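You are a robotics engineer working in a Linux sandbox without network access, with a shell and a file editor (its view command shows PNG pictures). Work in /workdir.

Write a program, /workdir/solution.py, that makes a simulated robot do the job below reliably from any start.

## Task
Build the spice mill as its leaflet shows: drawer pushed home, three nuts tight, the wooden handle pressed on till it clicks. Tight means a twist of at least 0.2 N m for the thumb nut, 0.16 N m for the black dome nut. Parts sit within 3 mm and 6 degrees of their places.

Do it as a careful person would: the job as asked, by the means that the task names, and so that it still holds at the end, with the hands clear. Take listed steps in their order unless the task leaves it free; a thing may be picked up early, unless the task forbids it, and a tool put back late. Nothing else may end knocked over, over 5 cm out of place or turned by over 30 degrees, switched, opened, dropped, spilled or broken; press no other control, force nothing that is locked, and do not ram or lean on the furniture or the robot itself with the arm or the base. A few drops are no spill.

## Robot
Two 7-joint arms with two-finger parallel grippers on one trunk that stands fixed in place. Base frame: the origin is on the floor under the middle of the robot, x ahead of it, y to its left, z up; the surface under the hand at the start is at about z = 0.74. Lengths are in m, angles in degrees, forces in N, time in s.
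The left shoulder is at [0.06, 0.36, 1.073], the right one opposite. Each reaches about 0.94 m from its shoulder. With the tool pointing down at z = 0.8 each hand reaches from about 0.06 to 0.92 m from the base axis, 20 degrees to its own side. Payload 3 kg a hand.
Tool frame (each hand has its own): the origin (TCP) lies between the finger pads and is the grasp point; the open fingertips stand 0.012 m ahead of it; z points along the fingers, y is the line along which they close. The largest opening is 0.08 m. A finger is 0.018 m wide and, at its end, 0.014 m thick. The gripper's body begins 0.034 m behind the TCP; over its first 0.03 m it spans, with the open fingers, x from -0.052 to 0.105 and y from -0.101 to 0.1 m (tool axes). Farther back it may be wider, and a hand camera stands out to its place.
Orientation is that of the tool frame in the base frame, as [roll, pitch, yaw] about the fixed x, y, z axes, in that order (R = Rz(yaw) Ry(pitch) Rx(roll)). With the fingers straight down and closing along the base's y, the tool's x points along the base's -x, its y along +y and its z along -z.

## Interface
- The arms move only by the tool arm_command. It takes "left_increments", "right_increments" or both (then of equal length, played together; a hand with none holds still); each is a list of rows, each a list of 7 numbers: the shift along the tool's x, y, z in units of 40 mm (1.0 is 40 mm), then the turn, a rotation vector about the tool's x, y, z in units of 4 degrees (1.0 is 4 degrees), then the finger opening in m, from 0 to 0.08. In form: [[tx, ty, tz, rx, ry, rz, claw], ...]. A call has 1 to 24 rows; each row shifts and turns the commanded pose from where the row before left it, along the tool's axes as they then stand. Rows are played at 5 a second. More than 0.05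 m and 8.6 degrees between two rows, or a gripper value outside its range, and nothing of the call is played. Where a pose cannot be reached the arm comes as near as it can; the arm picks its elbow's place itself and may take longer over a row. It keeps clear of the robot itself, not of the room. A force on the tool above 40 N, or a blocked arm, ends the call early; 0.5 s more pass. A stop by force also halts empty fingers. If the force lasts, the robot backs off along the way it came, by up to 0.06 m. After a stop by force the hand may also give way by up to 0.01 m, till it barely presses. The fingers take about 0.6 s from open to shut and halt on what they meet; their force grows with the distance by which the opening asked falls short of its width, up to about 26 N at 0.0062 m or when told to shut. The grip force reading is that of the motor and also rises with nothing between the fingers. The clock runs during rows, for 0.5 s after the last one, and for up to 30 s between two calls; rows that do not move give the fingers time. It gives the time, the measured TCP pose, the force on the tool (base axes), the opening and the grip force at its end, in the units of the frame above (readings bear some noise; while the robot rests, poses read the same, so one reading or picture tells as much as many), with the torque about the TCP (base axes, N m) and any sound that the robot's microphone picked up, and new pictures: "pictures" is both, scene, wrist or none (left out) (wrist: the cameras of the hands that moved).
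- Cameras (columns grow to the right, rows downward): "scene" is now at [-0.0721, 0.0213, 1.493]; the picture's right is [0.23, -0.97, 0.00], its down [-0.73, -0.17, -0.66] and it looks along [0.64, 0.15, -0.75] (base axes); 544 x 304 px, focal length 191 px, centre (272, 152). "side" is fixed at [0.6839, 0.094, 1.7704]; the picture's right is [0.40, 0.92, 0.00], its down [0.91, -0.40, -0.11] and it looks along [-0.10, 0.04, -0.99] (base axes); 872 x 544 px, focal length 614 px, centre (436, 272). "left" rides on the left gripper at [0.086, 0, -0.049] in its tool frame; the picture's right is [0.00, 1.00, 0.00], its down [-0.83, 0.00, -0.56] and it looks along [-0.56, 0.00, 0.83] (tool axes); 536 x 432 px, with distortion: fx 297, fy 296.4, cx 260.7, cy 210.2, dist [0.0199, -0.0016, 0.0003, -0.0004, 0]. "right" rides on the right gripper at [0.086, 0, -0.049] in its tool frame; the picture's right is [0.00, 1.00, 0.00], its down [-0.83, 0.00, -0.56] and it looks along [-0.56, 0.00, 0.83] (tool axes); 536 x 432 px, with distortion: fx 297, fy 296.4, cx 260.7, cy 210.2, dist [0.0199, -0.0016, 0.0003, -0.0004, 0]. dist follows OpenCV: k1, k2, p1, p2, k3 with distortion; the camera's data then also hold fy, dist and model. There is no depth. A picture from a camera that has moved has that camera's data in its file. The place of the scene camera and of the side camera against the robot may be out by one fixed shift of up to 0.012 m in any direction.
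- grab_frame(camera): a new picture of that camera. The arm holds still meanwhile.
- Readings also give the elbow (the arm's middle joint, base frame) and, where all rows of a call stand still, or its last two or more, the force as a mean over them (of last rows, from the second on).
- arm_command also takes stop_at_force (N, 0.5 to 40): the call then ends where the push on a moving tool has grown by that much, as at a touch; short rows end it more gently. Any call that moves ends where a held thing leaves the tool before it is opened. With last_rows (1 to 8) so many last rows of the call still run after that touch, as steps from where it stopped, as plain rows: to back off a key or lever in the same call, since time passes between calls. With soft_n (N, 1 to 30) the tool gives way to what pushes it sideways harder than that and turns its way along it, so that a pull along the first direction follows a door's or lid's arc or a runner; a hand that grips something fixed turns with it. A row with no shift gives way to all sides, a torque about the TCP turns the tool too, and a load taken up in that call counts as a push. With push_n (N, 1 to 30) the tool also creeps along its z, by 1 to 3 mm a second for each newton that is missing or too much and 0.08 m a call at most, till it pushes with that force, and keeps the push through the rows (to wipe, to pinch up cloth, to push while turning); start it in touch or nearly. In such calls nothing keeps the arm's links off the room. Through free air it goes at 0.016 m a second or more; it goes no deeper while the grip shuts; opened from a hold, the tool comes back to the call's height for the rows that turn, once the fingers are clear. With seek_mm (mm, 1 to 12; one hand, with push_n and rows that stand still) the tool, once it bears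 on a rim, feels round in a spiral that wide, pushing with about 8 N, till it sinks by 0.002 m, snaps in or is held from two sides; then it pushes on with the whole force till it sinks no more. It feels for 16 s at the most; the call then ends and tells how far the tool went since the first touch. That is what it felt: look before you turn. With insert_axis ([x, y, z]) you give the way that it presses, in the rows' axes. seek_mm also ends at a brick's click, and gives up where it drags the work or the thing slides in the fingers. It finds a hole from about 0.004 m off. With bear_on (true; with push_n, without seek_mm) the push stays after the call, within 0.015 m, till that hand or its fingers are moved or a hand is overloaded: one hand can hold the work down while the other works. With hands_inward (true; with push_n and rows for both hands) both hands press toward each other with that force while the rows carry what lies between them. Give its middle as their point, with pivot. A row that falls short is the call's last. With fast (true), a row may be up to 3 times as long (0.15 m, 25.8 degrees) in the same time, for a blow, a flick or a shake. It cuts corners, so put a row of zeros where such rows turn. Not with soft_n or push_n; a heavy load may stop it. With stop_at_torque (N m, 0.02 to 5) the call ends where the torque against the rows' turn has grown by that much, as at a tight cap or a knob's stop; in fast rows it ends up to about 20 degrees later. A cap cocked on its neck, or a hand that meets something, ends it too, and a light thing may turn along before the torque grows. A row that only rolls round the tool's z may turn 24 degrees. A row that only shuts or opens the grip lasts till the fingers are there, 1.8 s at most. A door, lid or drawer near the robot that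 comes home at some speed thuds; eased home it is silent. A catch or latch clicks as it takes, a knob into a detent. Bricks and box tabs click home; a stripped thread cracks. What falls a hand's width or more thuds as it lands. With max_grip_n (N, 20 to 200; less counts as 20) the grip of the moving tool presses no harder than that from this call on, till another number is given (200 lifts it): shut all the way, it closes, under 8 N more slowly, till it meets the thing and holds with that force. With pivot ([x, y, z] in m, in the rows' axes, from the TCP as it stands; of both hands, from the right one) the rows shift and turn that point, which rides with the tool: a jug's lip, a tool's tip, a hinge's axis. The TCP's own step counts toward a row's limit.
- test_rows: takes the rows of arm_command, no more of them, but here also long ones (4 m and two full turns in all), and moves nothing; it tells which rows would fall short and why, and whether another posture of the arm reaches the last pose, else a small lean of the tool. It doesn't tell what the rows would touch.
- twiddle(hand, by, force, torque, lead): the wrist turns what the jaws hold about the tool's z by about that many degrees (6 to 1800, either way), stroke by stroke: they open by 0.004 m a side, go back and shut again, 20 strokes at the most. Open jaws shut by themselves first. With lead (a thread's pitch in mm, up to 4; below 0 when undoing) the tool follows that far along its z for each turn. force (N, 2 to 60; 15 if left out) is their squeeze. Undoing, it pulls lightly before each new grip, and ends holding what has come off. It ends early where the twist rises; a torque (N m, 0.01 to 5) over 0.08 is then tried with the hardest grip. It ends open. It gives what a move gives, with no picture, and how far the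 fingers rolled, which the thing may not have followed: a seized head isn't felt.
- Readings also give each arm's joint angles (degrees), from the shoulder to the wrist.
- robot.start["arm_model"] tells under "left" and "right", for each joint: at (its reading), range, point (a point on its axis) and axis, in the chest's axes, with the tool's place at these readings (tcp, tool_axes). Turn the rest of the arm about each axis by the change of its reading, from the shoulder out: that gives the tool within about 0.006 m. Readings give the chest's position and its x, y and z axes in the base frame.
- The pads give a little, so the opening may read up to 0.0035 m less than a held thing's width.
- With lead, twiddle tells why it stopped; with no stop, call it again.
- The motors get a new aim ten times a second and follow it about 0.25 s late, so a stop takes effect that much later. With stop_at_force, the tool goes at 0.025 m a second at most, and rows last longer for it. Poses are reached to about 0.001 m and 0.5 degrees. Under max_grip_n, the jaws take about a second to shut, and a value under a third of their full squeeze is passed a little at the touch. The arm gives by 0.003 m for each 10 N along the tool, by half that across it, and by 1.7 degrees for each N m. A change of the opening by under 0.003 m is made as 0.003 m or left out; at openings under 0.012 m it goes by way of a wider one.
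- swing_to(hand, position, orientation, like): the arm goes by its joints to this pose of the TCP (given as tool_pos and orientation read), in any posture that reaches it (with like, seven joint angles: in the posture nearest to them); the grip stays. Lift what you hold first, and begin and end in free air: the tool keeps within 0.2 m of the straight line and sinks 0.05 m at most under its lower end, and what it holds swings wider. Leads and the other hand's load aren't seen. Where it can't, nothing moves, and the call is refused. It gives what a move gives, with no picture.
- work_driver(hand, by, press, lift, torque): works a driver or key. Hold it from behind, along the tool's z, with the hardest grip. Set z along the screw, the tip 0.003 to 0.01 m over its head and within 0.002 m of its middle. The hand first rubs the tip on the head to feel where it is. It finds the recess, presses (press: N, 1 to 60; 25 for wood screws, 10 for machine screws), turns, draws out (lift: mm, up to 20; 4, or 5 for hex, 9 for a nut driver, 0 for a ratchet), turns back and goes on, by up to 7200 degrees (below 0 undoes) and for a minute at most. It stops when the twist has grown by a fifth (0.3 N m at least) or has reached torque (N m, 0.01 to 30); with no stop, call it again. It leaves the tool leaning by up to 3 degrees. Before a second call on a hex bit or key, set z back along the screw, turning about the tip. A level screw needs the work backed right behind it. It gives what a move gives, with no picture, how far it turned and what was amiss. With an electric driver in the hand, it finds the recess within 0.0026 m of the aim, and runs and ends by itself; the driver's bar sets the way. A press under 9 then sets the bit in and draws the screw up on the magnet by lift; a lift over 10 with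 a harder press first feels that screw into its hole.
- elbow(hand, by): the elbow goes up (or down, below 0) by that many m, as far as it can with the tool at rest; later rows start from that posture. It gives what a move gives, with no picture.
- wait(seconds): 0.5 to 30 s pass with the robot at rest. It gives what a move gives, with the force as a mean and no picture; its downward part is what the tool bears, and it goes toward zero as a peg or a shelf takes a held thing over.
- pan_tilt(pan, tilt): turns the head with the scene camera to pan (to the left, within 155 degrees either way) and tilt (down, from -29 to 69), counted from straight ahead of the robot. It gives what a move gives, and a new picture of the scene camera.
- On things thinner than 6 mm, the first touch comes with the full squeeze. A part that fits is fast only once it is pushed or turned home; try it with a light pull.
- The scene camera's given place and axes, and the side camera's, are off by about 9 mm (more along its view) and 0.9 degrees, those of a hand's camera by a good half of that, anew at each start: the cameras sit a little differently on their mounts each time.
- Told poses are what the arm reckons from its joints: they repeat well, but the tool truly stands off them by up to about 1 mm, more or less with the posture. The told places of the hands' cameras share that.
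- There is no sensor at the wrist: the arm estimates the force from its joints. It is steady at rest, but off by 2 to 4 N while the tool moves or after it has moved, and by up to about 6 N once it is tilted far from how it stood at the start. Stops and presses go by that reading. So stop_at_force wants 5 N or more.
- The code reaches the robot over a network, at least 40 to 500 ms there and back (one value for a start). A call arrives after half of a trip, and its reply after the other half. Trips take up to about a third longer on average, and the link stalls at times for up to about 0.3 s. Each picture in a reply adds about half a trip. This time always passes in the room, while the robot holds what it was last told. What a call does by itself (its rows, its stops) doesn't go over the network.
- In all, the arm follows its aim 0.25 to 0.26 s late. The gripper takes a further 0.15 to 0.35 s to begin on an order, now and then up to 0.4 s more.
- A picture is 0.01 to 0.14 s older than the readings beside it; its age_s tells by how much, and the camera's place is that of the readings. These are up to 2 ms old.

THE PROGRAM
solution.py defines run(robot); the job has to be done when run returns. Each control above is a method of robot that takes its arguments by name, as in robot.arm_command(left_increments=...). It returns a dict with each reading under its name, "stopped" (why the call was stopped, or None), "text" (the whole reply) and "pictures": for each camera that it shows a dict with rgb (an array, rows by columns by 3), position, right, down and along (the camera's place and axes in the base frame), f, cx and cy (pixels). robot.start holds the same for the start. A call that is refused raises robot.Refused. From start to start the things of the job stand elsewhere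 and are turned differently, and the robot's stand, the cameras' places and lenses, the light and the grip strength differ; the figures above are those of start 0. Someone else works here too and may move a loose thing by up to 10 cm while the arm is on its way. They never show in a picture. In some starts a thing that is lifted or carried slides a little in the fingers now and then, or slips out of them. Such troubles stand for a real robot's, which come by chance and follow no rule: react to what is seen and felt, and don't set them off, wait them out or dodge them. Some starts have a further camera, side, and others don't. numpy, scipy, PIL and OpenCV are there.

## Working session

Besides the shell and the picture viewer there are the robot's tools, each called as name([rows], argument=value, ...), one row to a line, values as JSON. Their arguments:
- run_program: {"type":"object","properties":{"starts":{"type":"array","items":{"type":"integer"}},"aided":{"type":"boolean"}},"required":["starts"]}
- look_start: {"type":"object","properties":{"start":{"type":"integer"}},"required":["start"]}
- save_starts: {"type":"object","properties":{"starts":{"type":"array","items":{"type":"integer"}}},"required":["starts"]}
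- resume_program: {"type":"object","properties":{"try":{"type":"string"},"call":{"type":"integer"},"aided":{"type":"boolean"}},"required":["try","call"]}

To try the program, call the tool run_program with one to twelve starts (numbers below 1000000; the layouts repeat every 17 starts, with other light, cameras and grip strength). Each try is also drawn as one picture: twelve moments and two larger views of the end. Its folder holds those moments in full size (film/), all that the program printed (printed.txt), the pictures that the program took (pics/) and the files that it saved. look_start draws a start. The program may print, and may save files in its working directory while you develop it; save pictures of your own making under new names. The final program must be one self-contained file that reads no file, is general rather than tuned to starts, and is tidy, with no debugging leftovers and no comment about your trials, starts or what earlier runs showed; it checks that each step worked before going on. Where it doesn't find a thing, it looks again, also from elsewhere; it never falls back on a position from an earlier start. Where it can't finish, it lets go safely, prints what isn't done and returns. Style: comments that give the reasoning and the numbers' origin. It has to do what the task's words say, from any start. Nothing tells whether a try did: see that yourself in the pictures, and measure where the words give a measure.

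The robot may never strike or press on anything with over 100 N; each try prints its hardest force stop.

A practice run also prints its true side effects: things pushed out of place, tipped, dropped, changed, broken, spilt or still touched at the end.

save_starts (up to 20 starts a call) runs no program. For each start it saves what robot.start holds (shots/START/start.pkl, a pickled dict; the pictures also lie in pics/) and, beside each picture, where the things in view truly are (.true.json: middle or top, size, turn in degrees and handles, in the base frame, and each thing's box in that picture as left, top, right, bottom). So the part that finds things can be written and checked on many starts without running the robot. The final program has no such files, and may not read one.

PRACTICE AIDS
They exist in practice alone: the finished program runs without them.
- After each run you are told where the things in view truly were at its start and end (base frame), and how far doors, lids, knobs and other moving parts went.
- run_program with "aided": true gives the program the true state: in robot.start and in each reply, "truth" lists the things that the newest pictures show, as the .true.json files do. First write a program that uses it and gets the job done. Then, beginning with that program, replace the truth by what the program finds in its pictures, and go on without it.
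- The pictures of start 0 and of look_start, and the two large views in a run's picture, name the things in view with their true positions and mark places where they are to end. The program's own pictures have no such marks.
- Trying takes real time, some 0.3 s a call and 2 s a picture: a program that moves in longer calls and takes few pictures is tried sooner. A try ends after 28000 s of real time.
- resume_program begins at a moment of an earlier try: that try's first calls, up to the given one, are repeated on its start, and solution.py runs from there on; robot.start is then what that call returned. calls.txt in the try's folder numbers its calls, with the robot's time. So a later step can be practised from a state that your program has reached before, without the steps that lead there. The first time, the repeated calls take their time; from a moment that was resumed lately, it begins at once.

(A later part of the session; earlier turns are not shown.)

```bash
cd /workdir; sed -n 96,300p src/j_build.py
```

```text
        arm.grip(KINDS["nut"].grasps[0].opening)
        back = arm.signs[6] * arm.joints[6] + STROKE / 2
        arm.rows(arm.tool @ rz(np.linspace(0, -back, 2 + int(abs(back) / 15))))

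    def spin(self, arm, nut, till=THREAD + 900):
        """Spins a nut on till it has made so many degrees in all, or is tight; returns whether it is.
        The wrist's feeling is rough, so the twist has to rise twice, or thrice running before the thread's end."""
        stalls = 0
        for _ in range(30):
            self.wind_back(arm)
            if nut.turned > till - 20:
                break
            # 0.3 N m is half as much again as a thumb nut needs, for the same reason.
            stopped = arm.call("twiddle", hand=arm.side, by=min(STROKE, till - nut.turned), lead=1, force=30, torque=0.3)
            nut.turned += arm.reading["fingers rolled"]
            if stopped and "twist" not in stopped:
                self.wind_back(arm)
                raise Trouble(f"the hand was stopped while turning the {nut.name}: {stopped}")
            due = nut.turned > THREAD - 80
            stalls = stalls + 1 if stopped else stalls * due
            if stalls > 2 - due:
                return True
        return False

    def tighten_nut(self, step):
        self.screw(self.to_nut(self.relief(self.fitted("nut")), self.case @ step.seat, self.arms), step, self.spin)

    @property
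    def crank_heading(self):
        return yaw_of(inv(self.case) @ self.fitted("crank").pose)

    def see_crank(self, arm):
        view, crank = arm.look(), self.fitted("crank")
        self.measure_mill([view])
        handle = [part for part in self.mill if part.name == "handle"]
        if not self.measure([crank, *handle], [view], CRANK_SLACK, crank.pose):
            raise Trouble("the crank does not show on the mill")

    def tighten_dome(self, step):
        """The spindle turns freely, so one hand holds the crank back while the other turns the nut."""
        def plan():
            return self.to_fork(self.relief(self.fitted("crank"), self.fitted("dome")), self.case @ mm(z=133) @ rz(self.crank_heading))

        if not plan():
            costs = [(cost + abs(wrap(heading - self.crank_heading)) / 20, heading) for heading, cost in self.crank_headings()]
            self.aim_crank(step, min(costs, default=(0, 0))[1])
        _, fork, way = plan() or (0, None, None)
        holder = self.go(fork)
        holder.exit = fork.opening, fork.tool @ mm(z=-60)
        holder.move(fork.tool @ mm(z=-30))
        if holder.feel(fork.tool, 3 * MM, 8) > 4 * MM:
            raise Trouble("the fingers met the crank's end")
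        self.park(self.screw(way, step, self.wrench, alone=False))
        holder.leave()

    def wrench(self, arm, nut):
        """Quick strokes overshoot and could force the spindle's square round in the crank.  So the dome nut's last
        half turn is made in small steps, and the twist is read from the crank's push on the hand that holds it."""
        def twist():
            return ARM_OF_CRANK * np.dot(arm.reading[self.other_arm(arm).side + "_mean force"], self.fitted("crank").pose[:3, 1])

        self.spin(arm, nut, THREAD - 120)
        arm.call("wait", seconds=1)
        zero, felt, stroke_end = twist(), 0, nut.turned
        for _ in range(60):
            if nut.turned >= stroke_end:
                self.wind_back(arm)
                arm.grip(0)
                stroke_end += STROKE
            # Once seated, the twist grows by 0.0125 N m a degree.
            angle = 12 if felt < 0.05 else 4
            end = arm.tool @ mm(z=angle / 360) @ rz(angle)
            arm.rows([arm.tool, *steps_to(arm.tool, end, MM), *[end] * 4])
            nut.turned, felt = nut.turned + angle, abs(twist() - zero)
            if felt > 0.23:
                # Turning back takes the spindle's square to the middle of its play in the crank.
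                arm.rows(arm.tool @ rz(np.linspace(0, -10, 6)))
                return True
        return False

    def aim_crank(self, step, aim=0):
        """Turns the crank to the drawer's end, or some other heading, by its hub and the dome nut together, which loosens nothing."""
        for _ in range(3):
            crank, off = self.fitted("crank"), wrap(self.crank_heading - aim)
            relief = self.relief(crank, self.fitted("dome"))
            grasps = [mm(z=133) @ fingertips(6, spin=spin) for spin in (0, 90, 180, 270)]
            paths = [self.case @ rz(aim + np.linspace(off, 0, 5)) @ grasp for grasp in grasps]
            way = cheapest(relief.way(arm, [path[0] @ HOVER, *path, path[-1] @ HOVER], 0.038, tool=path[0]) for arm in self.arms for path in paths)
            arm = self.go(way)
            grasp = inv(self.case @ rz(aim + off)) @ way.tool
            self.see_crank(arm)
            if abs(wrap(self.crank_heading - aim)) < 2:
                return
            start, end = self.case @ rz([self.crank_heading, aim]) @ grasp
            arm.exit = way.opening, start @ HOVER
            arm.move(start @ mm(z=-30))
            if arm.feel(start, 3 * MM, 8) > 2.5 * MM or abs(arm.grip(0) - 0.0245) > 3 * MM:
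                raise Trouble("the fingers did not close on the crank's hub")
            arm.exit = way.opening, end @ HOVER
            arm.move(end)
            crank.pose = self.case @ mm(z=133) @ rz(aim)
            arm.leave()
            self.see_crank(arm)
            if abs(wrap(self.crank_heading - aim)) < 3:
                return
        raise Trouble("the crank does not stay where it is turned")

    def press_handle(self, step):
        """Presses with shut fingertips.  The crank gives by 4 degrees till it lies on the thumb nut, and the
        handle clicks only when it stands along its pin, so the tips go with it and then feel to either side."""
        if any(arm.heard for arm in self.arms):
            return
        handle, crank = self.fitted("handle"), self.fitted("crank")
        relief = self.relief(handle, crank)
        tools = crank.pose @ step.leave @ rz(HEADINGS) @ fingertips(36)
        way = cheapest(relief.way(arm, [tool @ HOVER, tool @ mm(z=10)], 0, tool=tool) for arm in self.arms for tool in tools)
        arm = self.go(way)
        held = inv(crank.pose) @ way.tool
        self.see_crank(arm)
        self.check(step, arm)
        level = self.case @ mm(z=133) @ rz(self.crank_heading)
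        bent = level @ mm(z=5) @ ry(4) @ mm(z=-5) @ held
        arm.exit = 0, level @ held @ HOVER
        arm.move(level @ held @ mm(z=-8))
        arm.rows([arm.tool, level @ held, *steps_to(level @ held, bent @ mm(z=2), 2 * MM)])
        for force, x, y in (26, 0, 0), (30, 1.5, 0), (30, -1.5, 0), (30, 0, 1.5), (30, 0, -1.5):
            aside = shift(*level[:3, :3] @ [x * MM, y * MM, 0]) @ arm.tool
            if not arm.heard:
                arm.rows([arm.tool, *[aside] * 12, *[arm.tool] * 2], push_n=force)
        arm.line(level @ held @ mm(z=-12), 3 * MM)   # the arm's give comes off this way back
        arm.leave()
        if not arm.heard:
            raise Trouble("the handle has not clicked")

    def check(self, step, arm=None):
        """Sees that the part went as far as it should.  If not, it counts as loose again."""
        arm = arm or self.near or self.go(self.to_nut(self.relief(), self.case @ mm(z=175), self.arms))
        part, off = self.fitted(step.kind.name), self.inspect(arm, step) - (inv(step.seat) @ step.leave)[:3, 3] / MM
        if off[2] > 2.5 + step.slack[2]:
            self.things.append(self.mill.pop())
            raise Trouble(f"the {part.name} stands {off[2]:.0f} mm too high")
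        if part.name in ("crank", "dome"):
            self.see_crank(arm)
        elif part.name != "drawer":   # its seat places it more truly than a picture can
            part.pose = self.fitted(step.on).pose @ step.leave

    def build(self, step):
        self.near = None
        if len(self.mill) < STEPS.index(step) + 2:
            if step.kind.name == "drawer":
                self.settle_case()
            elif step.kind.name == "handle":
                self.aim_crank(step)
            self.near, self.finished = self.fetch(step), 0
            self.arms[0].heard = self.arms[1].heard = False
            self.insert(self.near, step)
        works = {"drawer": [self.check, self.push_drawer], "nut": [self.check, self.tighten_nut],
                 "dome": [self.check, self.tighten_dome], "handle": [self.press_handle, self.aim_crank]}
        for work in works.get(step.kind.name, [self.check])[self.finished:]:
            work(step)
            self.finished += 1

    def recover(self):
        """Backs out, sees afresh where everything is, and empties the hands."""
        for arm in self.arms:
            arm.leave()
        self.survey()
        for arm in self.arms:
            if arm.load:
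                self.set_down(arm, self.spare_places(arm.load))

    def persist(self, step):
        for self.failures in range(ATTEMPTS):
            try:
                if self.failures or not self.mill:
                    self.recover()
                self.build(step)
                return True
            except Trouble as trouble:
                print(f"Attempt {self.failures + 1} at the {step.kind.name} failed: {trouble}.")
                self.upset |= {step.kind, self.touched}
        return False

    def rest(self):
        for arm in self.arms:
            try:
                arm.leave()
                if arm.load:
                    self.set_down(arm, self.spare_places(arm.load))
                self.park(arm)
            except Trouble as trouble:
                print(f"The {arm.side} arm stays where it is: {trouble}.")


def run(robot):
    builder, left = Builder(robot), list(STEPS)
    while left and builder.persist(left[0]):
        left.pop(0)
    builder.rest()
    print("Not done: " + ", ".join(step.kind.name for step in left) if left else "The mill is built.")
```

```bash
cd /workdir; cat src/h_plan.py
```

```text
# ---------------------------------------------------------------------------
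# Planning: which hand takes a thing how, and where there is room for it.
# ---------------------------------------------------------------------------

HOVER = mm(z=-75)   # from this far back the camera looks straight at the grasp point
LIFT = np.array([0, 0, 0.01])
HEADINGS = np.arange(0, 360, 15)
MIDDLE = np.array([0.5, 0.03, TABLE])   # where both arms reach easily

# The case is lifted from inside its recess, with the palm slanting between the posts.
CASE_GRASPS = [Grasp(fingertips(57.5, spin=spin), 15) for spin in (45, 135, 225, 315)]
CASE_FOOT = np.vstack([CASE.edges[CASE.edges[:, 2] == 0, :3], CASE.skin[::40, :3] * [1, 1, 0]])


def drawer_path(case):
    step = STEPS[0]
    return np.vstack([apply(case @ shift(*share * step.back) @ step.leave, DRAWER.edges[::3, :3]) for share in (0, 0.5, 1.2)])


def uncovered(relief, part):
    return relief.clears(skin_toward(part, part.middle + [0, 0, 9])[0], 0, -4)


class Planner:
    def __init__(self, robot):
        self.arms = [Arm(robot, side) for side in ("left", "right")]
        self.things = []   # what lies about
        self.mill = []     # the case and the parts that sit on it
        self.touched, self.upset = None, set()   # the kind of part last touched, and those that may have tumbled
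        # Till the table has been seen, the arms keep high and hardly wider than they stand at first.
        width = max(0.52, *(np.abs(arm.bulk(arm.joints)[:, 1]).max() + 0.06 for arm in self.arms)) + 0.04
        wide = np.abs(GRID.points(*np.indices(GRID.shape))[..., 1]) > width
        self.table, self.scenery = ~wide, np.where(wide, 2, CEILING - 0.02).astype(np.float32)
        self.failures, self.dice = 0, np.random.default_rng(0)
        self.used = []   # the grasps that have been made

    @property
    def case(self):
        return self.mill[0].pose

    def fitted(self, name):
        return [part for part in self.mill if part.name == name][-1]

    def loose(self, name):
        return [thing for thing in self.things if thing.name == name]

    def rests(self, kind):
        return kind.rests + kind.tumbles * (kind in self.upset)

    def others(self, *things):
        return [thing for thing in self.things + self.mill if thing not in things]

    def other_arm(self, arm):
        return self.arms[arm is self.arms[0]]

    def relief(self, *without):
        """After a failure, chance has a say in the costs, so that another way is tried."""
        return Relief(np.maximum(self.scenery, heights(self.others(*without), GRID)), self.arms,
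                      lambda: self.failures * self.dice.random())

    @staticmethod
    def to_part(relief, arm, part, grasp):
        tools = part.pose @ part.kind.turns @ grasp.pose
        return cheapest(relief.way(arm, [tool @ HOVER, tool], grasp.opening) for tool in tools)

    @staticmethod
    def to_goal(relief, arm, goals, grasp, back, swivel=0):
        """The way in with the part, and out again without it.  `goals` are poses of the part with a cost each."""
        ways = []
        for goal, cost in goals:
            tool = goal @ grasp.pose
            entry = shift(*back + 12 * MM * unit(back)) @ tool
            above = [mm(z=150) @ entry] * int(back[2] < MM)   # the drawer would hide the case from the camera
            turned = [goal @ rz(share * swivel) @ grasp.pose for share in (1, 0, -1, 0) if swivel]
            ways.append(relief.way(arm, [*above, entry, tool, *turned, tool @ HOVER], grasp.opening, cost, tool))
        return cheapest(ways)

    def transfer(self, part, goals, back, swivel=0):
        """The cheapest grasp in which one hand can both take the part and bring it to a goal, with the way to the part."""
        relief, best = self.relief(part), (np.inf, None)
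        if not uncovered(relief, part):
            return None
        for grasp, arm in product(part.kind.grasps, self.arms):
            cost = grasp.cost + 0.5 * self.failures * self.used.count(grasp)
            there = cost < best[0] and (grasp.firm or back is LIFT) and self.to_part(relief, arm, part, grasp)
            on = there and cost + there.cost < best[0] and self.to_goal(relief, arm, goals, grasp, back, swivel)
            if on and cost + there.cost + on.cost < best[0]:
                best = cost + there.cost + on.cost, (grasp, there)
        return best[1]

    def goals(self, step):
        """The poses in which a part may be left on the mill, and the way back from them."""
        turns = [(turn, 0) for turn in step.kind.turns]
        if step.kind.name == "crank":
            turns = [(rz(heading), cost) for heading, cost in self.crank_headings()]
        base = self.fitted(step.on).pose
        return [(base @ step.leave @ turn, cost) for turn, cost in turns], base[:3, :3] @ step.back

    def spare_places(self, part):
        """Roomy patches of table that both hands reach, away from the mill; for each, the part's poses there."""
        free = np.uint8(self.table & (self.relief().top == 0))
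        free[GRID.index(drawer_path(self.case))] = 0
        room = cv2.distanceTransform(free, cv2.DIST_L2, 5) * GRID.cell - part.shape.radius
        points = GRID.points(*np.indices(GRID.shape))
        merit = (np.minimum(room, 0.05) + np.minimum(norm(points - self.case[:3, 3], axis=2), 0.18) / 2
                 - 0.6 * norm(points - MIDDLE, axis=2) ** 2 - (room < 0.01))
        spots = []
        while merit.max() > 0:
            spots.append(points[np.unravel_index(np.argmax(merit), GRID.shape)])
            merit[norm(points - spots[-1], axis=2) < 0.07] = 0
        steady = part.kind.rests[:1] + [rest for rest in part.kind.tumbles if not 5 < tilt_of(rest) < 45]
        return [shift(*spot) @ rz(HEADINGS[::2]) @ rest for rest in steady for spot in spots]

    def can_take(self, part, *without):
        relief = self.relief(part, *without)
        return uncovered(relief, part) and any(self.to_part(relief, arm, part, grasp) for grasp in part.kind.grasps for arm in self.arms)

    def to_nut(self, relief, nut, arms, hand=True):
        """Straight down onto a nut whose underside ends at this pose, with room to spin the hand."""
        grasp = KINDS["nut"].grasps[0]
        tools = nut @ rz(HEADINGS) @ grasp.pose
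        if relief.tightness(tools[::2], grasp.opening) == np.inf:
            return None
        return cheapest(relief.way(arm, [tool @ HOVER, tool], grasp.opening, hand=hand) for arm in arms for tool in tools[::2])

    def two_handed(self, relief, ways, second):
        """The cheapest pair of one of these ways and the other hand's way, as `second` plans it, with their cost."""
        pairs = []
        for first in filter(None, ways):
            other = self.other_arm(first.arm)
            parked, relief.rivals[other] = relief.rivals[other], first.arm.bulk(first.arm.follow(first.joints, first.tool))
            way = second(other, first.tool)
            relief.rivals[other] = parked
            pairs += [(first.cost + way.cost, first, way)] if way else []
        return min(pairs, key=lambda pair: pair[0], default=None)

    def to_fork(self, relief, crank):
        """One hand's way to hold the crank's end between its fingers, lying level under the other, which turns the dome nut."""
        tools = {lean: crank @ mm(83.5, 0, -2) @ ry(lean) @ rz(180) @ DOWN @ mm(z=-7) for lean in (80, 70)}
        forks = [relief.way(arm, [mm(z=20) @ tool @ mm(z=-60), tool @ mm(z=-30), tool], 0.02, (80 - lean) / 20)
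                 for arm in self.arms for lean, tool in tools.items()]
        return self.two_handed(relief, forks, lambda arm, _: self.to_nut(relief, crank @ mm(z=10), [arm], hand=False))

    def to_handover(self, relief, giver, grasp):
        """One hand's way to hold its load out to the other, which faces it and takes it with its fingers crosswise."""
        def taking(arm, offered):
            tools = offered @ inv(giver.grasp.pose) @ rz([90, 270]) @ grasp.pose
            return cheapest(relief.way(arm, [tool @ HOVER, tool], grasp.opening, hand=False) for tool in tools)

        offers = [shift(*MIDDLE) @ shift(z=0.28) @ rz(heading) @ rx(90 * giver.outward) @ rz(spin)
                  for heading in (0, -25, 25) for spin in HEADINGS[1::2]]
        return self.two_handed(relief, [relief.way(giver, [tool @ HOVER, tool], giver.grasp.opening) for tool in offers], taking)

    def crank_headings(self, enough=24, swings=(-7, 7)):
        """Where the crank may point while the dome nut is tightened, with a cost: the nearer to
        the drawer's end the better, and it should not matter if it swings a little when let go."""
        fitted_by_then = [thing for thing in self.things if thing.kind.grasps and thing.name != "handle"]
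        relief, found = self.relief(*fitted_by_then, *(part for part in self.mill if part.name in ("crank", "dome"))), []
        for heading in sorted(wrap(HEADINGS), key=abs):
            crank = self.case @ mm(z=133) @ rz(heading)
            pair = len(found) < enough and self.to_fork(relief, crank)
            if pair:
                found.append((heading, pair[0] + abs(heading) / 60 + 2 * sum(not self.to_fork(relief, crank @ rz(swing)) for swing in swings)))
        return found

    def to_knob(self, relief, x):
        """The way for shut fingers to push the drawer's knob from x mm before the case's middle till it is home."""
        ways = []
        for arm, (lean, spin) in product(self.arms, ((-26, 180), (-21, 180), (52, 0))):
            lead = 12 * abs(np.sin(np.radians(lean))) + 9 * np.cos(np.radians(lean))   # of the fingertips' front corner
            start, end = (self.case @ fingertips(20, lean, at + lead, spin) for at in (x + 8, 94.5))
            ways.append(relief.way(arm, [start @ HOVER, start, end], 0, lean > 0))
        return cheapest(ways)

    def awkwardness(self, drawer):
        """A cost for building the mill where the case now is; infinite if the drawer or the hands lack room."""
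        if not self.relief(drawer, self.mill[0]).clears(drawer_path(self.case), 8, 4):
            return np.inf
        relief, (goals, back) = self.relief(drawer), self.goals(STEPS[0])
        ways = [self.to_knob(relief, 143), *(self.to_nut(relief, self.case @ mm(x, 0, 113), self.arms) for x in (64, -64)),
                cheapest(self.to_goal(relief, arm, goals, grasp, back) for grasp in drawer.kind.grasps for arm in self.arms)]
        headings = self.crank_headings(4, ()) if all(ways) else []
        if len(headings) < 2:
            return np.inf
        return sum(way.cost for way in ways) + min(cost for _, cost in headings) + 2 * (not self.transfer(drawer, goals, back))

    def hindered(self):
        """How many parts the growing mill would keep the hands from, each at its turn."""
        things, mill, count = self.things, self.mill, 0
        self.things, self.mill = list(things), list(mill)
        for step in STEPS:
            for part in self.loose(step.kind.name)[:1]:
                count += apart(part.pose, self.case) < 0.3 and not self.can_take(part) and self.can_take(part, *self.mill)
                self.things.remove(part)
            self.mill.append(Thing(step.kind, self.fitted(step.on).pose @ step.seat))
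        self.things, self.mill = things, mill
        return count

    def case_places(self, drawer):
        """Free places for the case with room for the drawer, the near and central ones first."""
        case, start, tried = self.mill[0], self.case, []
        places = np.array([shift(x, y, TABLE) @ rz(heading) for x, y, heading in
                           product(np.arange(0.36, 0.7, 0.015), np.arange(-0.18, 0.32, 0.015), HEADINGS)])
        for foot in CASE_FOOT[::12], CASE_FOOT:   # a few of its points sort out most places
            places = places[self.table[GRID.index(apply(places, foot))].all(1)]
            places = places[self.relief(case).clears(apply(places, foot), 12, -1)]
        places = places[self.relief(case, drawer).clears(apply(places, drawer_path(np.eye(4))[::5]), 10, 4)]
        turns = wrap(np.degrees(np.arctan2(places[:, 1, 0], places[:, 0, 0])) - yaw_of(start))
        costs = (norm(places[:, :3, 3] - start[:3, 3], axis=1) + 2 * norm(places[:, :3, 3] - MIDDLE, axis=1)) / 0.1 + np.abs(turns) / 60
        for place in places[np.argsort(costs)]:
            if len(tried) < 60 and not any(apart(place, T) < 0.04 and angle_of(inv(place) @ T) < 20 for T in tried):
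                tried.append(place)
        return tried

    def carry(self, goal):
        """A grasp of the case, the way to it, and the case's poses on its short, low way to the goal."""
        start, relief = self.case, self.relief(self.mill[0])
        path = np.array([between(start, goal, share) for share in np.linspace(0, 1, 25)])
        # The arm sags by 5 mm under the case's 17 N.
        path = [*shift(z=relief.grown(6)[GRID.index(apply(path, CASE_FOOT))].max() + 15 * MM) @ path[::4], goal]
        way = cheapest(relief.way(arm, [start @ grasp.pose @ HOVER, *np.array([start, *path]) @ grasp.pose], 0.016,
                                  tool=start @ grasp.pose) for arm in self.arms for grasp in CASE_GRASPS)
        return way and (Grasp(inv(start) @ way.tool, 15), way, path)

    def case_move(self):
        """How to carry the case to the best place for building; None if it stands there."""
        if not self.loose("drawer"):
            raise Trouble("the drawer is not in sight")
        drawer, case, start, best = self.loose("drawer")[0], self.mill[0], self.case, (np.inf, None)
        for goal in [start, *self.case_places(drawer)]:
            # A move has its price, and the case may end a few degrees off, so there must be room for that too.
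            cost = (goal is not start) * (9 + apart(goal, start) / 0.1)
            turns = (0,) if goal is start else (-3, 3)
            for turn in turns:
                case.pose = goal @ rz(turn)
                cost += self.awkwardness(drawer) / len(turns) if cost < best[0] else 0
            cost += 12 * self.hindered() if cost < best[0] else 0
            case.pose = start
            move = None if goal is start or cost >= best[0] else self.carry(goal)
            if cost < best[0] and (move or goal is start):
                best = cost, move
        if best[0] == np.inf:
            raise Trouble("there is no place for the case with room for the drawer")
        return best[1]
```

```bash
cd /workdir; cat src/a_head.py src/d_parts.py
```

```text
"""Builds the spice mill in the twelve steps of its leaflet.

The hand cameras survey the table, which calibrates them, shows the parts and
gives a map of all else that stands there.  Each part is then looked at from
close by, gripped, measured in the fingers, lowered onto the mill by feel and
looked at again.  A step that fails is begun anew from a fresh look.
"""
from contextlib import suppress
from functools import cached_property, lru_cache, wraps
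from itertools import product

import cv2
import numpy as np
from numpy.linalg import inv, norm
from scipy.optimize import least_squares
from scipy.spatial.transform import Rotation

MM = 0.001
TABLE = 0.74   # as the task gives it; the survey measures it anew


class Trouble(Exception):
    """A step went otherwise than planned."""


class Refusal(Trouble):
    """The robot would not make a move."""


# ---------------------------------------------------------------------------
# The kit.  Sizes were measured in close pictures of the parts.  Each origin
# is the middle of the underside; the case's +x is its open end.
# ---------------------------------------------------------------------------

CASE = Shape([Box((-78, 78), (-55, 55), (0, 12), "black"), Box((-72, 72), (-47.5, 47.5), (12, 50), "walnut"),
              Box((-78, 78), (-55, 55), (50, 64), "walnut")]
             + [Lathe([(0, 64), (6, 64), (6, 105), (3, 105), (3, 124), (0, 124)], "steel", mm(x)) for x in (-64, 64)],
             [Box((-40, 90), (-28, 28), (12, 50)), rod(23.4, 56, 64), rod(4.3, 50, 56)], step=3)
DRAWER = Shape([Box((-63.5, 38), (-27.5, 27.5), (0, 35.5), "wood"), Box((38, 44.4), (-27.5, 27.5), (0, 35.5), "walnut"),
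                Lathe([(0, 44.4), (4, 44.4), (4, 55.5), (8.5, 55.5), (8.5, 64.5), (0, 64.5)], "brass",
                      mm(z=17.7) @ ry(90))],
               [Box((-60, 34.5), (-24, 24), (3, 35.5))], step=3)
RING = Shape([tube(17.2, 22.7, 0, 21, "iron")])
SPINDLE = Shape([Lathe([(0, 0), (4, 0), (4, 8), (15.6, 8), (8.2, 25), (0, 25)], "iron"), rod(4, 25, 82, "steel"),
                 Box((-3, 3), (-3, 3), (82, 91), "steel"), rod(3, 91, 103.5, "steel")])
HOPPER = Shape([Lathe([(23.5, 0), (29, 0), (29, 14), (46, 38), (46, 40), (43, 40), (22, 15), (22, 13)], "copper")], step=3)
BAR = Shape([Box((-76, 76), (-11, 11), (0, 8), "black")], [rod(4.6, 0, 8), rod(3.9, 0, 8, at=mm(-64)), rod(3.9, 0, 8, at=mm(64))])
NUT = Shape([Lathe([(4, 0), (7.3, 0), (7.3, 5.2), (12.9, 5.2), (12.9, 15), (4, 15)], "brass")])
WASHER = Shape([tube(5, 13, 0, 4, "white")])
COLLAR = Shape([tube(4.7, 12.3, 0, 15, None), tube(4.7, 12.3, 15, 15.5, "steel")])
CRANK = Shape([Box((-12, 12), (-12, 12), (0, 10), "red"), Box((12, 91), (-7, 7), (0, 4), "red"), rod(3, 4, 22, "steel", mm(83.5))],
              [Box((-3.4, 3.4), (-3.4, 3.4), (0, 10))])
DOME = Shape([Lathe([(3, 0), (12.7, 0), (12.7, 12), (11.5, 16.5), (9.5, 18.5), (6.5, 20.5), (3.5, 21.6), (0, 22), (0, 15), (3, 15)], "black")])
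HANDLE = Shape([Lathe([(2.8, 0), (9, 0), (9, 18.5), (14, 22.65), (14, 31), (13.4, 33), (12.3, 34.5), (10.5, 35.5), (0, 36), (0, 20), (2.8, 20)], "wood")])
REST = Shape([Box((-35, -25), (-80, 80), (0, 14), "wood"), Box((25, 35), (-80, 80), (0, 14), "wood"), Box((-25, 25), (-7, 7), (0, 7), "wood")], step=3)
HOLDER = Shape([Box((-25, 25), (-25, 25), (0, 18), "wood")], [rod(5, 0, 18)], step=3)


def lying(shape, height, roll=0.0, pitch=0.0):
    """The pose of a shape that is rolled and pitched, with its middle so many mm above the table."""
    return mm(z=height) @ ry(pitch) @ rx(roll) @ shift(*-shape.middle)


def on_side(a, b):
    """The pose of a round part that lies on two (radius, height) points of its outline, the first at the origin."""
    return ry(np.degrees(np.arctan2(b[1] - a[1], b[0] - a[0]))) @ mm(-a[0], 0, -a[1])


class Grasp:
    """The tool's pose in a part's frame, and the part's width there in mm.
    A grasp that is not `firm` serves only to move the part about on the table."""

    def __init__(self, pose, width, cost=0.0, firm=True, room=10):
        self.pose, self.width, self.cost, self.firm = pose, width * MM, cost, firm
        self.opening = (width + room) * MM


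def fingertips(tip, lean=0, x=0, spin=0):
    """The tool with its fingertips' lowest corner `tip` mm up.  A positive lean lifts the camera."""
    a = np.radians(lean)
    return mm(x, 0, tip + 12 * np.cos(a) + 9 * abs(np.sin(a))) @ rz(spin) @ ry(lean) @ DOWN


def pinches(width, tip, leans, x=0, spins=(0,), cost=0, firm=True):
    return [Grasp(fingertips(tip, lean, x, spin), width, cost + (lean / 25) ** 2, firm) for lean in leans for spin in spins]


def round_pinches(width, tip, tippy=False):
    """Beyond these leans the camera or the hand's back would meet the table.  At the steepest ones a part hides
    its seat from the camera, so it is put down and gripped anew unless it is `tippy`.
    Out of a tight corner, it is taken off its middle by fingers that are hardly open."""
    return (pinches(width, tip, (0, 15, -12, -21, 28)) + pinches(width, tip, (40, 50), firm=tippy)
            + [Grasp(fingertips(tip, lean, x), width, 6, False, 6) for lean in (0, -21, 28, 50) for x in (-5, 5)])


def side_pinches(rest, width, x, slants=((50, 0), (40, 0), (-21, 180), (25, 0), (0, 0), (0, 180), (25, 180))):
    """Pinches of a part that lies on its side.  To stand it up, the hand has to lean both there and on the mill."""
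    return [Grasp(inv(rest) @ fingertips(1.5, lean, x, spin), width, 6 + rank / 2) for rank, (lean, spin) in enumerate(slants)]


def end_pinches(rest, length, x):
    """A round part that has rolled against something is free at its two ends."""
    return side_pinches(rest, length, x, product((0, 25, -21, 50), (90, 270)))


def pin_pinches():
    """The crank's pin between the fingertips, which may lean to either side of the crank by as much as it has rolled over."""
    return [Grasp(mm(83.5, 0, 5 + 9 * abs(np.sin(np.radians(lean)))) @ rz(spin) @ ry(lean) @ DOWN @ mm(z=-12), 6, 3 + abs(lean) / 50, False)
            for lean in (0, 19, -19, 38, 52) for spin in (90, 270)]


class Kind:
    """`period` is the turn after which a part looks the same (0 if it is round).  `rests` are the ways it may
    lie about, and `tumbles` further ones after a mishap.  A find needs the `least` evidence,
    which is about half of what such a part shows in a survey."""

    def __init__(self, name, shape, period, grasps=(), rests=(np.eye(4),), tumbles=(), count=1, least=0.3):
        self.name, self.shape, self.period, self.count, self.least = name, shape, period, count, least
        self.grasps = sorted(grasps, key=lambda grasp: grasp.cost)
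        self.rests, self.tumbles = ([shift(*-apply(T, shape.middle[None])[0, :2]) @ T for T in poses] for poses in (rests, tumbles))
        self.turns = rz(np.arange(0, 360, period or 15))


class Thing:
    def __init__(self, kind, pose):
        self.kind, self.name, self.shape, self.pose = kind, kind.name, kind.shape, pose
        self.turned = 0   # how far a nut has been screwed on

    @property
    def middle(self):
        return apply(self.pose, self.shape.middle[None])[0]

    @property
    def doubt(self):
        """How far it may be from where the finder puts it, in mm and degrees.  The crank may lean on other things."""
        heading = 3 if self.kind.period else 8 if tilt_of(self.pose) > 20 else 0
        return np.array((2, 2, 3, 8, 6, 4) if self.name == "crank" else (2, 2, 0, 0, 0, heading), float)


# Fingers stay clear of what a part sinks into or is laid on, and the palm stays above the spindle's top.
HANDLE_LIES, SPINDLE_LIES = on_side((9, 0), (14, 22.65)), on_side((15.6, 8), (3, 103.5))
NUT_LIES, DOME_LIES = on_side((12.9, 5.2), (12.9, 15)), on_side((12.7, 0), (12.7, 12))
ON_RAILS, NUT_ON_HEAD = (np.eye(4), mm(z=14)), mm(z=15) @ rx(180)
NECK = Kind("neck", Shape([rod(7.3, 14, 15, "brass")], step=1), 0)   # the top of a nut that stands on its head
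UPTURNED_PINCHES = [Grasp(inv(NUT_ON_HEAD) @ fingertips(1.5, lean), 26.6, 12 + abs(lean) / 15, False) for lean in (0, 15, -12, 28)]
KINDS = {kind.name: kind for kind in (
    Kind("case", CASE, 180, least=0.2),
    # The hopper is wider than the jaws, so it is pinched by its wall, which slopes by 36 degrees.
    Kind("hopper", HOPPER, 0, [Grasp(mm(0, -45, 40) @ rx(36) @ rz(spin) @ DOWN, 6.5) for spin in (0, 180)],
         tumbles=[on_side((29, 0), (46, 38))], least=0.2),
    Kind("drawer", DRAWER, 360, pinches(56, 15, (-20, -12), 34, (180,)) + pinches(56, 15, (30, 42), 34, cost=1)
         + pinches(56, 15, (0, 30), -5, (0, 180), 3) + pinches(10, 27.5, (0, 25), 39.5, (90, 270), 4, False), least=0.17),
    Kind("bar", BAR, 180, pinches(22, 1.2, (0, 15), 40, (180,)) + pinches(22, 1.2, (0, 15, 37), 40, cost=0.5), ON_RAILS),
    # A crank that has rolled over is held by its pin, or by the ends of its hub above the arm, and laid flat.
    Kind("crank", CRANK, 360, pinches(24, 2, (0, 15, -15, 28, 40)) + pinches(24, 2, (0, 15, -15, 28, 40, 50), spins=(180,)) + pinches(14, 1, (0, 25), 45, (0, 180), 3)
         + pin_pinches() + pinches(24, 5, (0, 20, -20, 37, -37), spins=(90, 270), cost=3, firm=False),
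         [lying(CRANK, *way) for way in ((11,), (26,), (21, 0, 11), (15, 38), (15, -38), (22, 38, -8), (22, -38, -8))], least=0.26),
    # At 37 degrees a corner of the fingertip is right under the grasp point.
    Kind("washer", WASHER, 0, pinches(25.5, 1, (0, 37)), ON_RAILS),
    Kind("ring", RING, 0, round_pinches(45.5, 10), least=0.26),
    Kind("nut", NUT, 0, round_pinches(26.6, 4.5) + side_pinches(NUT_LIES, 26.6, 7) + end_pinches(NUT_LIES, 15, 2.3) + UPTURNED_PINCHES,
         tumbles=[NUT_LIES, NUT_ON_HEAD, on_side((7.3, 0), (12.9, 5.2))], count=2),
    Kind("spindle", SPINDLE, 0, round_pinches(8, 63, tippy=True) + side_pinches(SPINDLE_LIES, 8, 44),
         tumbles=[SPINDLE_LIES, on_side((4, 0), (15.6, 5.2))], least=0.17),
    Kind("dome", DOME, 0, round_pinches(25.4, 3) + side_pinches(DOME_LIES, 25.4, 12) + end_pinches(DOME_LIES, 22, 11), tumbles=[DOME_LIES]),
    Kind("collar", COLLAR, 0, round_pinches(24.6, 4), least=0.2),
    Kind("rest", REST, 180, least=0.2),
    Kind("holder", HOLDER, 90, least=0.2),
    # The handle lies on its head and the end of its stem, so the hand leans both there and on the mill.
    # At a negative lean the camera sees the pin from the side and cannot tell how far off it is.
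    Kind("handle", HANDLE, 0, [Grasp(mm(z=27) @ ry(lean) @ DOWN @ mm(z=-2.5), 28, cost)
                               for lean, cost in ((52, 0), (66, 0), (38, 1), (78, 1.5), (105, 4), (-52, 5), (-66, 6), (-38, 6), (-78, 7), (-105, 8))]
         + end_pinches(HANDLE_LIES, 38, 15.6), [HANDLE_LIES], [np.eye(4)], least=0.24),
)}


# Sideways offsets in mm to try when a part meets a rim: the closest holes here take a part from 0.7 mm off.
NUDGES = np.array([(r * np.cos(a), r * np.sin(a)) for r, n in ((1, 6), (2, 10), (3.1, 12), (4.4, 15)) for a in np.arange(n) * 2 * np.pi / n])


class Step:
    """A part's seat in the frame of what it goes `on`, the pose in which the hand lets go of it, and the way in mm
    back from there to where it is clear of the mill.  `slack` is its play when let go, in mm and degrees.
    It has `sunk` when it is within so many mm of that pose, which is well below the last rim that it can meet.
    On a rim it may `search` so many mm to the sides."""

    def __init__(self, name, seat, back, leave=np.eye(4), sweeps=((0, 0),), slack=(0.5, 0.5, 2, 0, 0, 0), sunk=5, search=5, on="case"):
        self.kind, self.seat, self.leave, self.sunk = KINDS[name], seat, leave @ seat, sunk * MM
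        self.nudges = NUDGES[norm(NUDGES, axis=1) < search]
        self.sweeps, self.swivel, self.slack, self.on = sweeps, np.abs(sweeps).max(), slack, on
        self.back = np.array(back if np.ndim(back) else (0, 0, back)) * MM


# The leaflet's order.  Nuts slide on till 6 mm over their seats, where the thread begins.  A sweep is the
# turn in which a part is set on and that to which it is then swivelled: the bar has two studs to meet, and
# the crank's square hole, with 15 degrees of play, must drop over the square somewhere within 77 degrees.
CRANK_SLACK = (0.5, 0.5, 1.5, 1, 4, 6)
STEPS = [
    Step("drawer", mm(30, 0, 12), (64, 0, 0), mm(48, 0, 1), slack=(3, 0.7, 0.5, 0, 0, 1)),
    Step("ring", mm(z=56), 8, sunk=3.5),
    Step("spindle", mm(z=51), 27, slack=(0.3, 0.3, 2, 1, 1, 0), sunk=3.3),
    Step("hopper", mm(z=64), 92),
    Step("bar", mm(z=105), 51, sweeps=((0, 0), (1.3, 1.3), (-1.3, -1.3))),
    Step("nut", mm(64, 0, 113), 6.4, mm(z=5.6), sunk=3),
    Step("nut", mm(-64, 0, 113), 6.4, mm(z=5.6), sunk=3),
    Step("washer", mm(z=113), 43),
    Step("collar", mm(z=117), 39),
    Step("crank", mm(z=133), 23, sweeps=((-39, 38),), slack=CRANK_SLACK),
    Step("dome", mm(z=143), 7, mm(z=6), sunk=3.5),
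    # A long search would turn the crank away under the handle.
    Step("handle", mm(83.5, 0, 4), 16, mm(z=2), slack=(0.7, 0.7, 4, 0, 0, 0), search=2.5, on="crank"),
]
```

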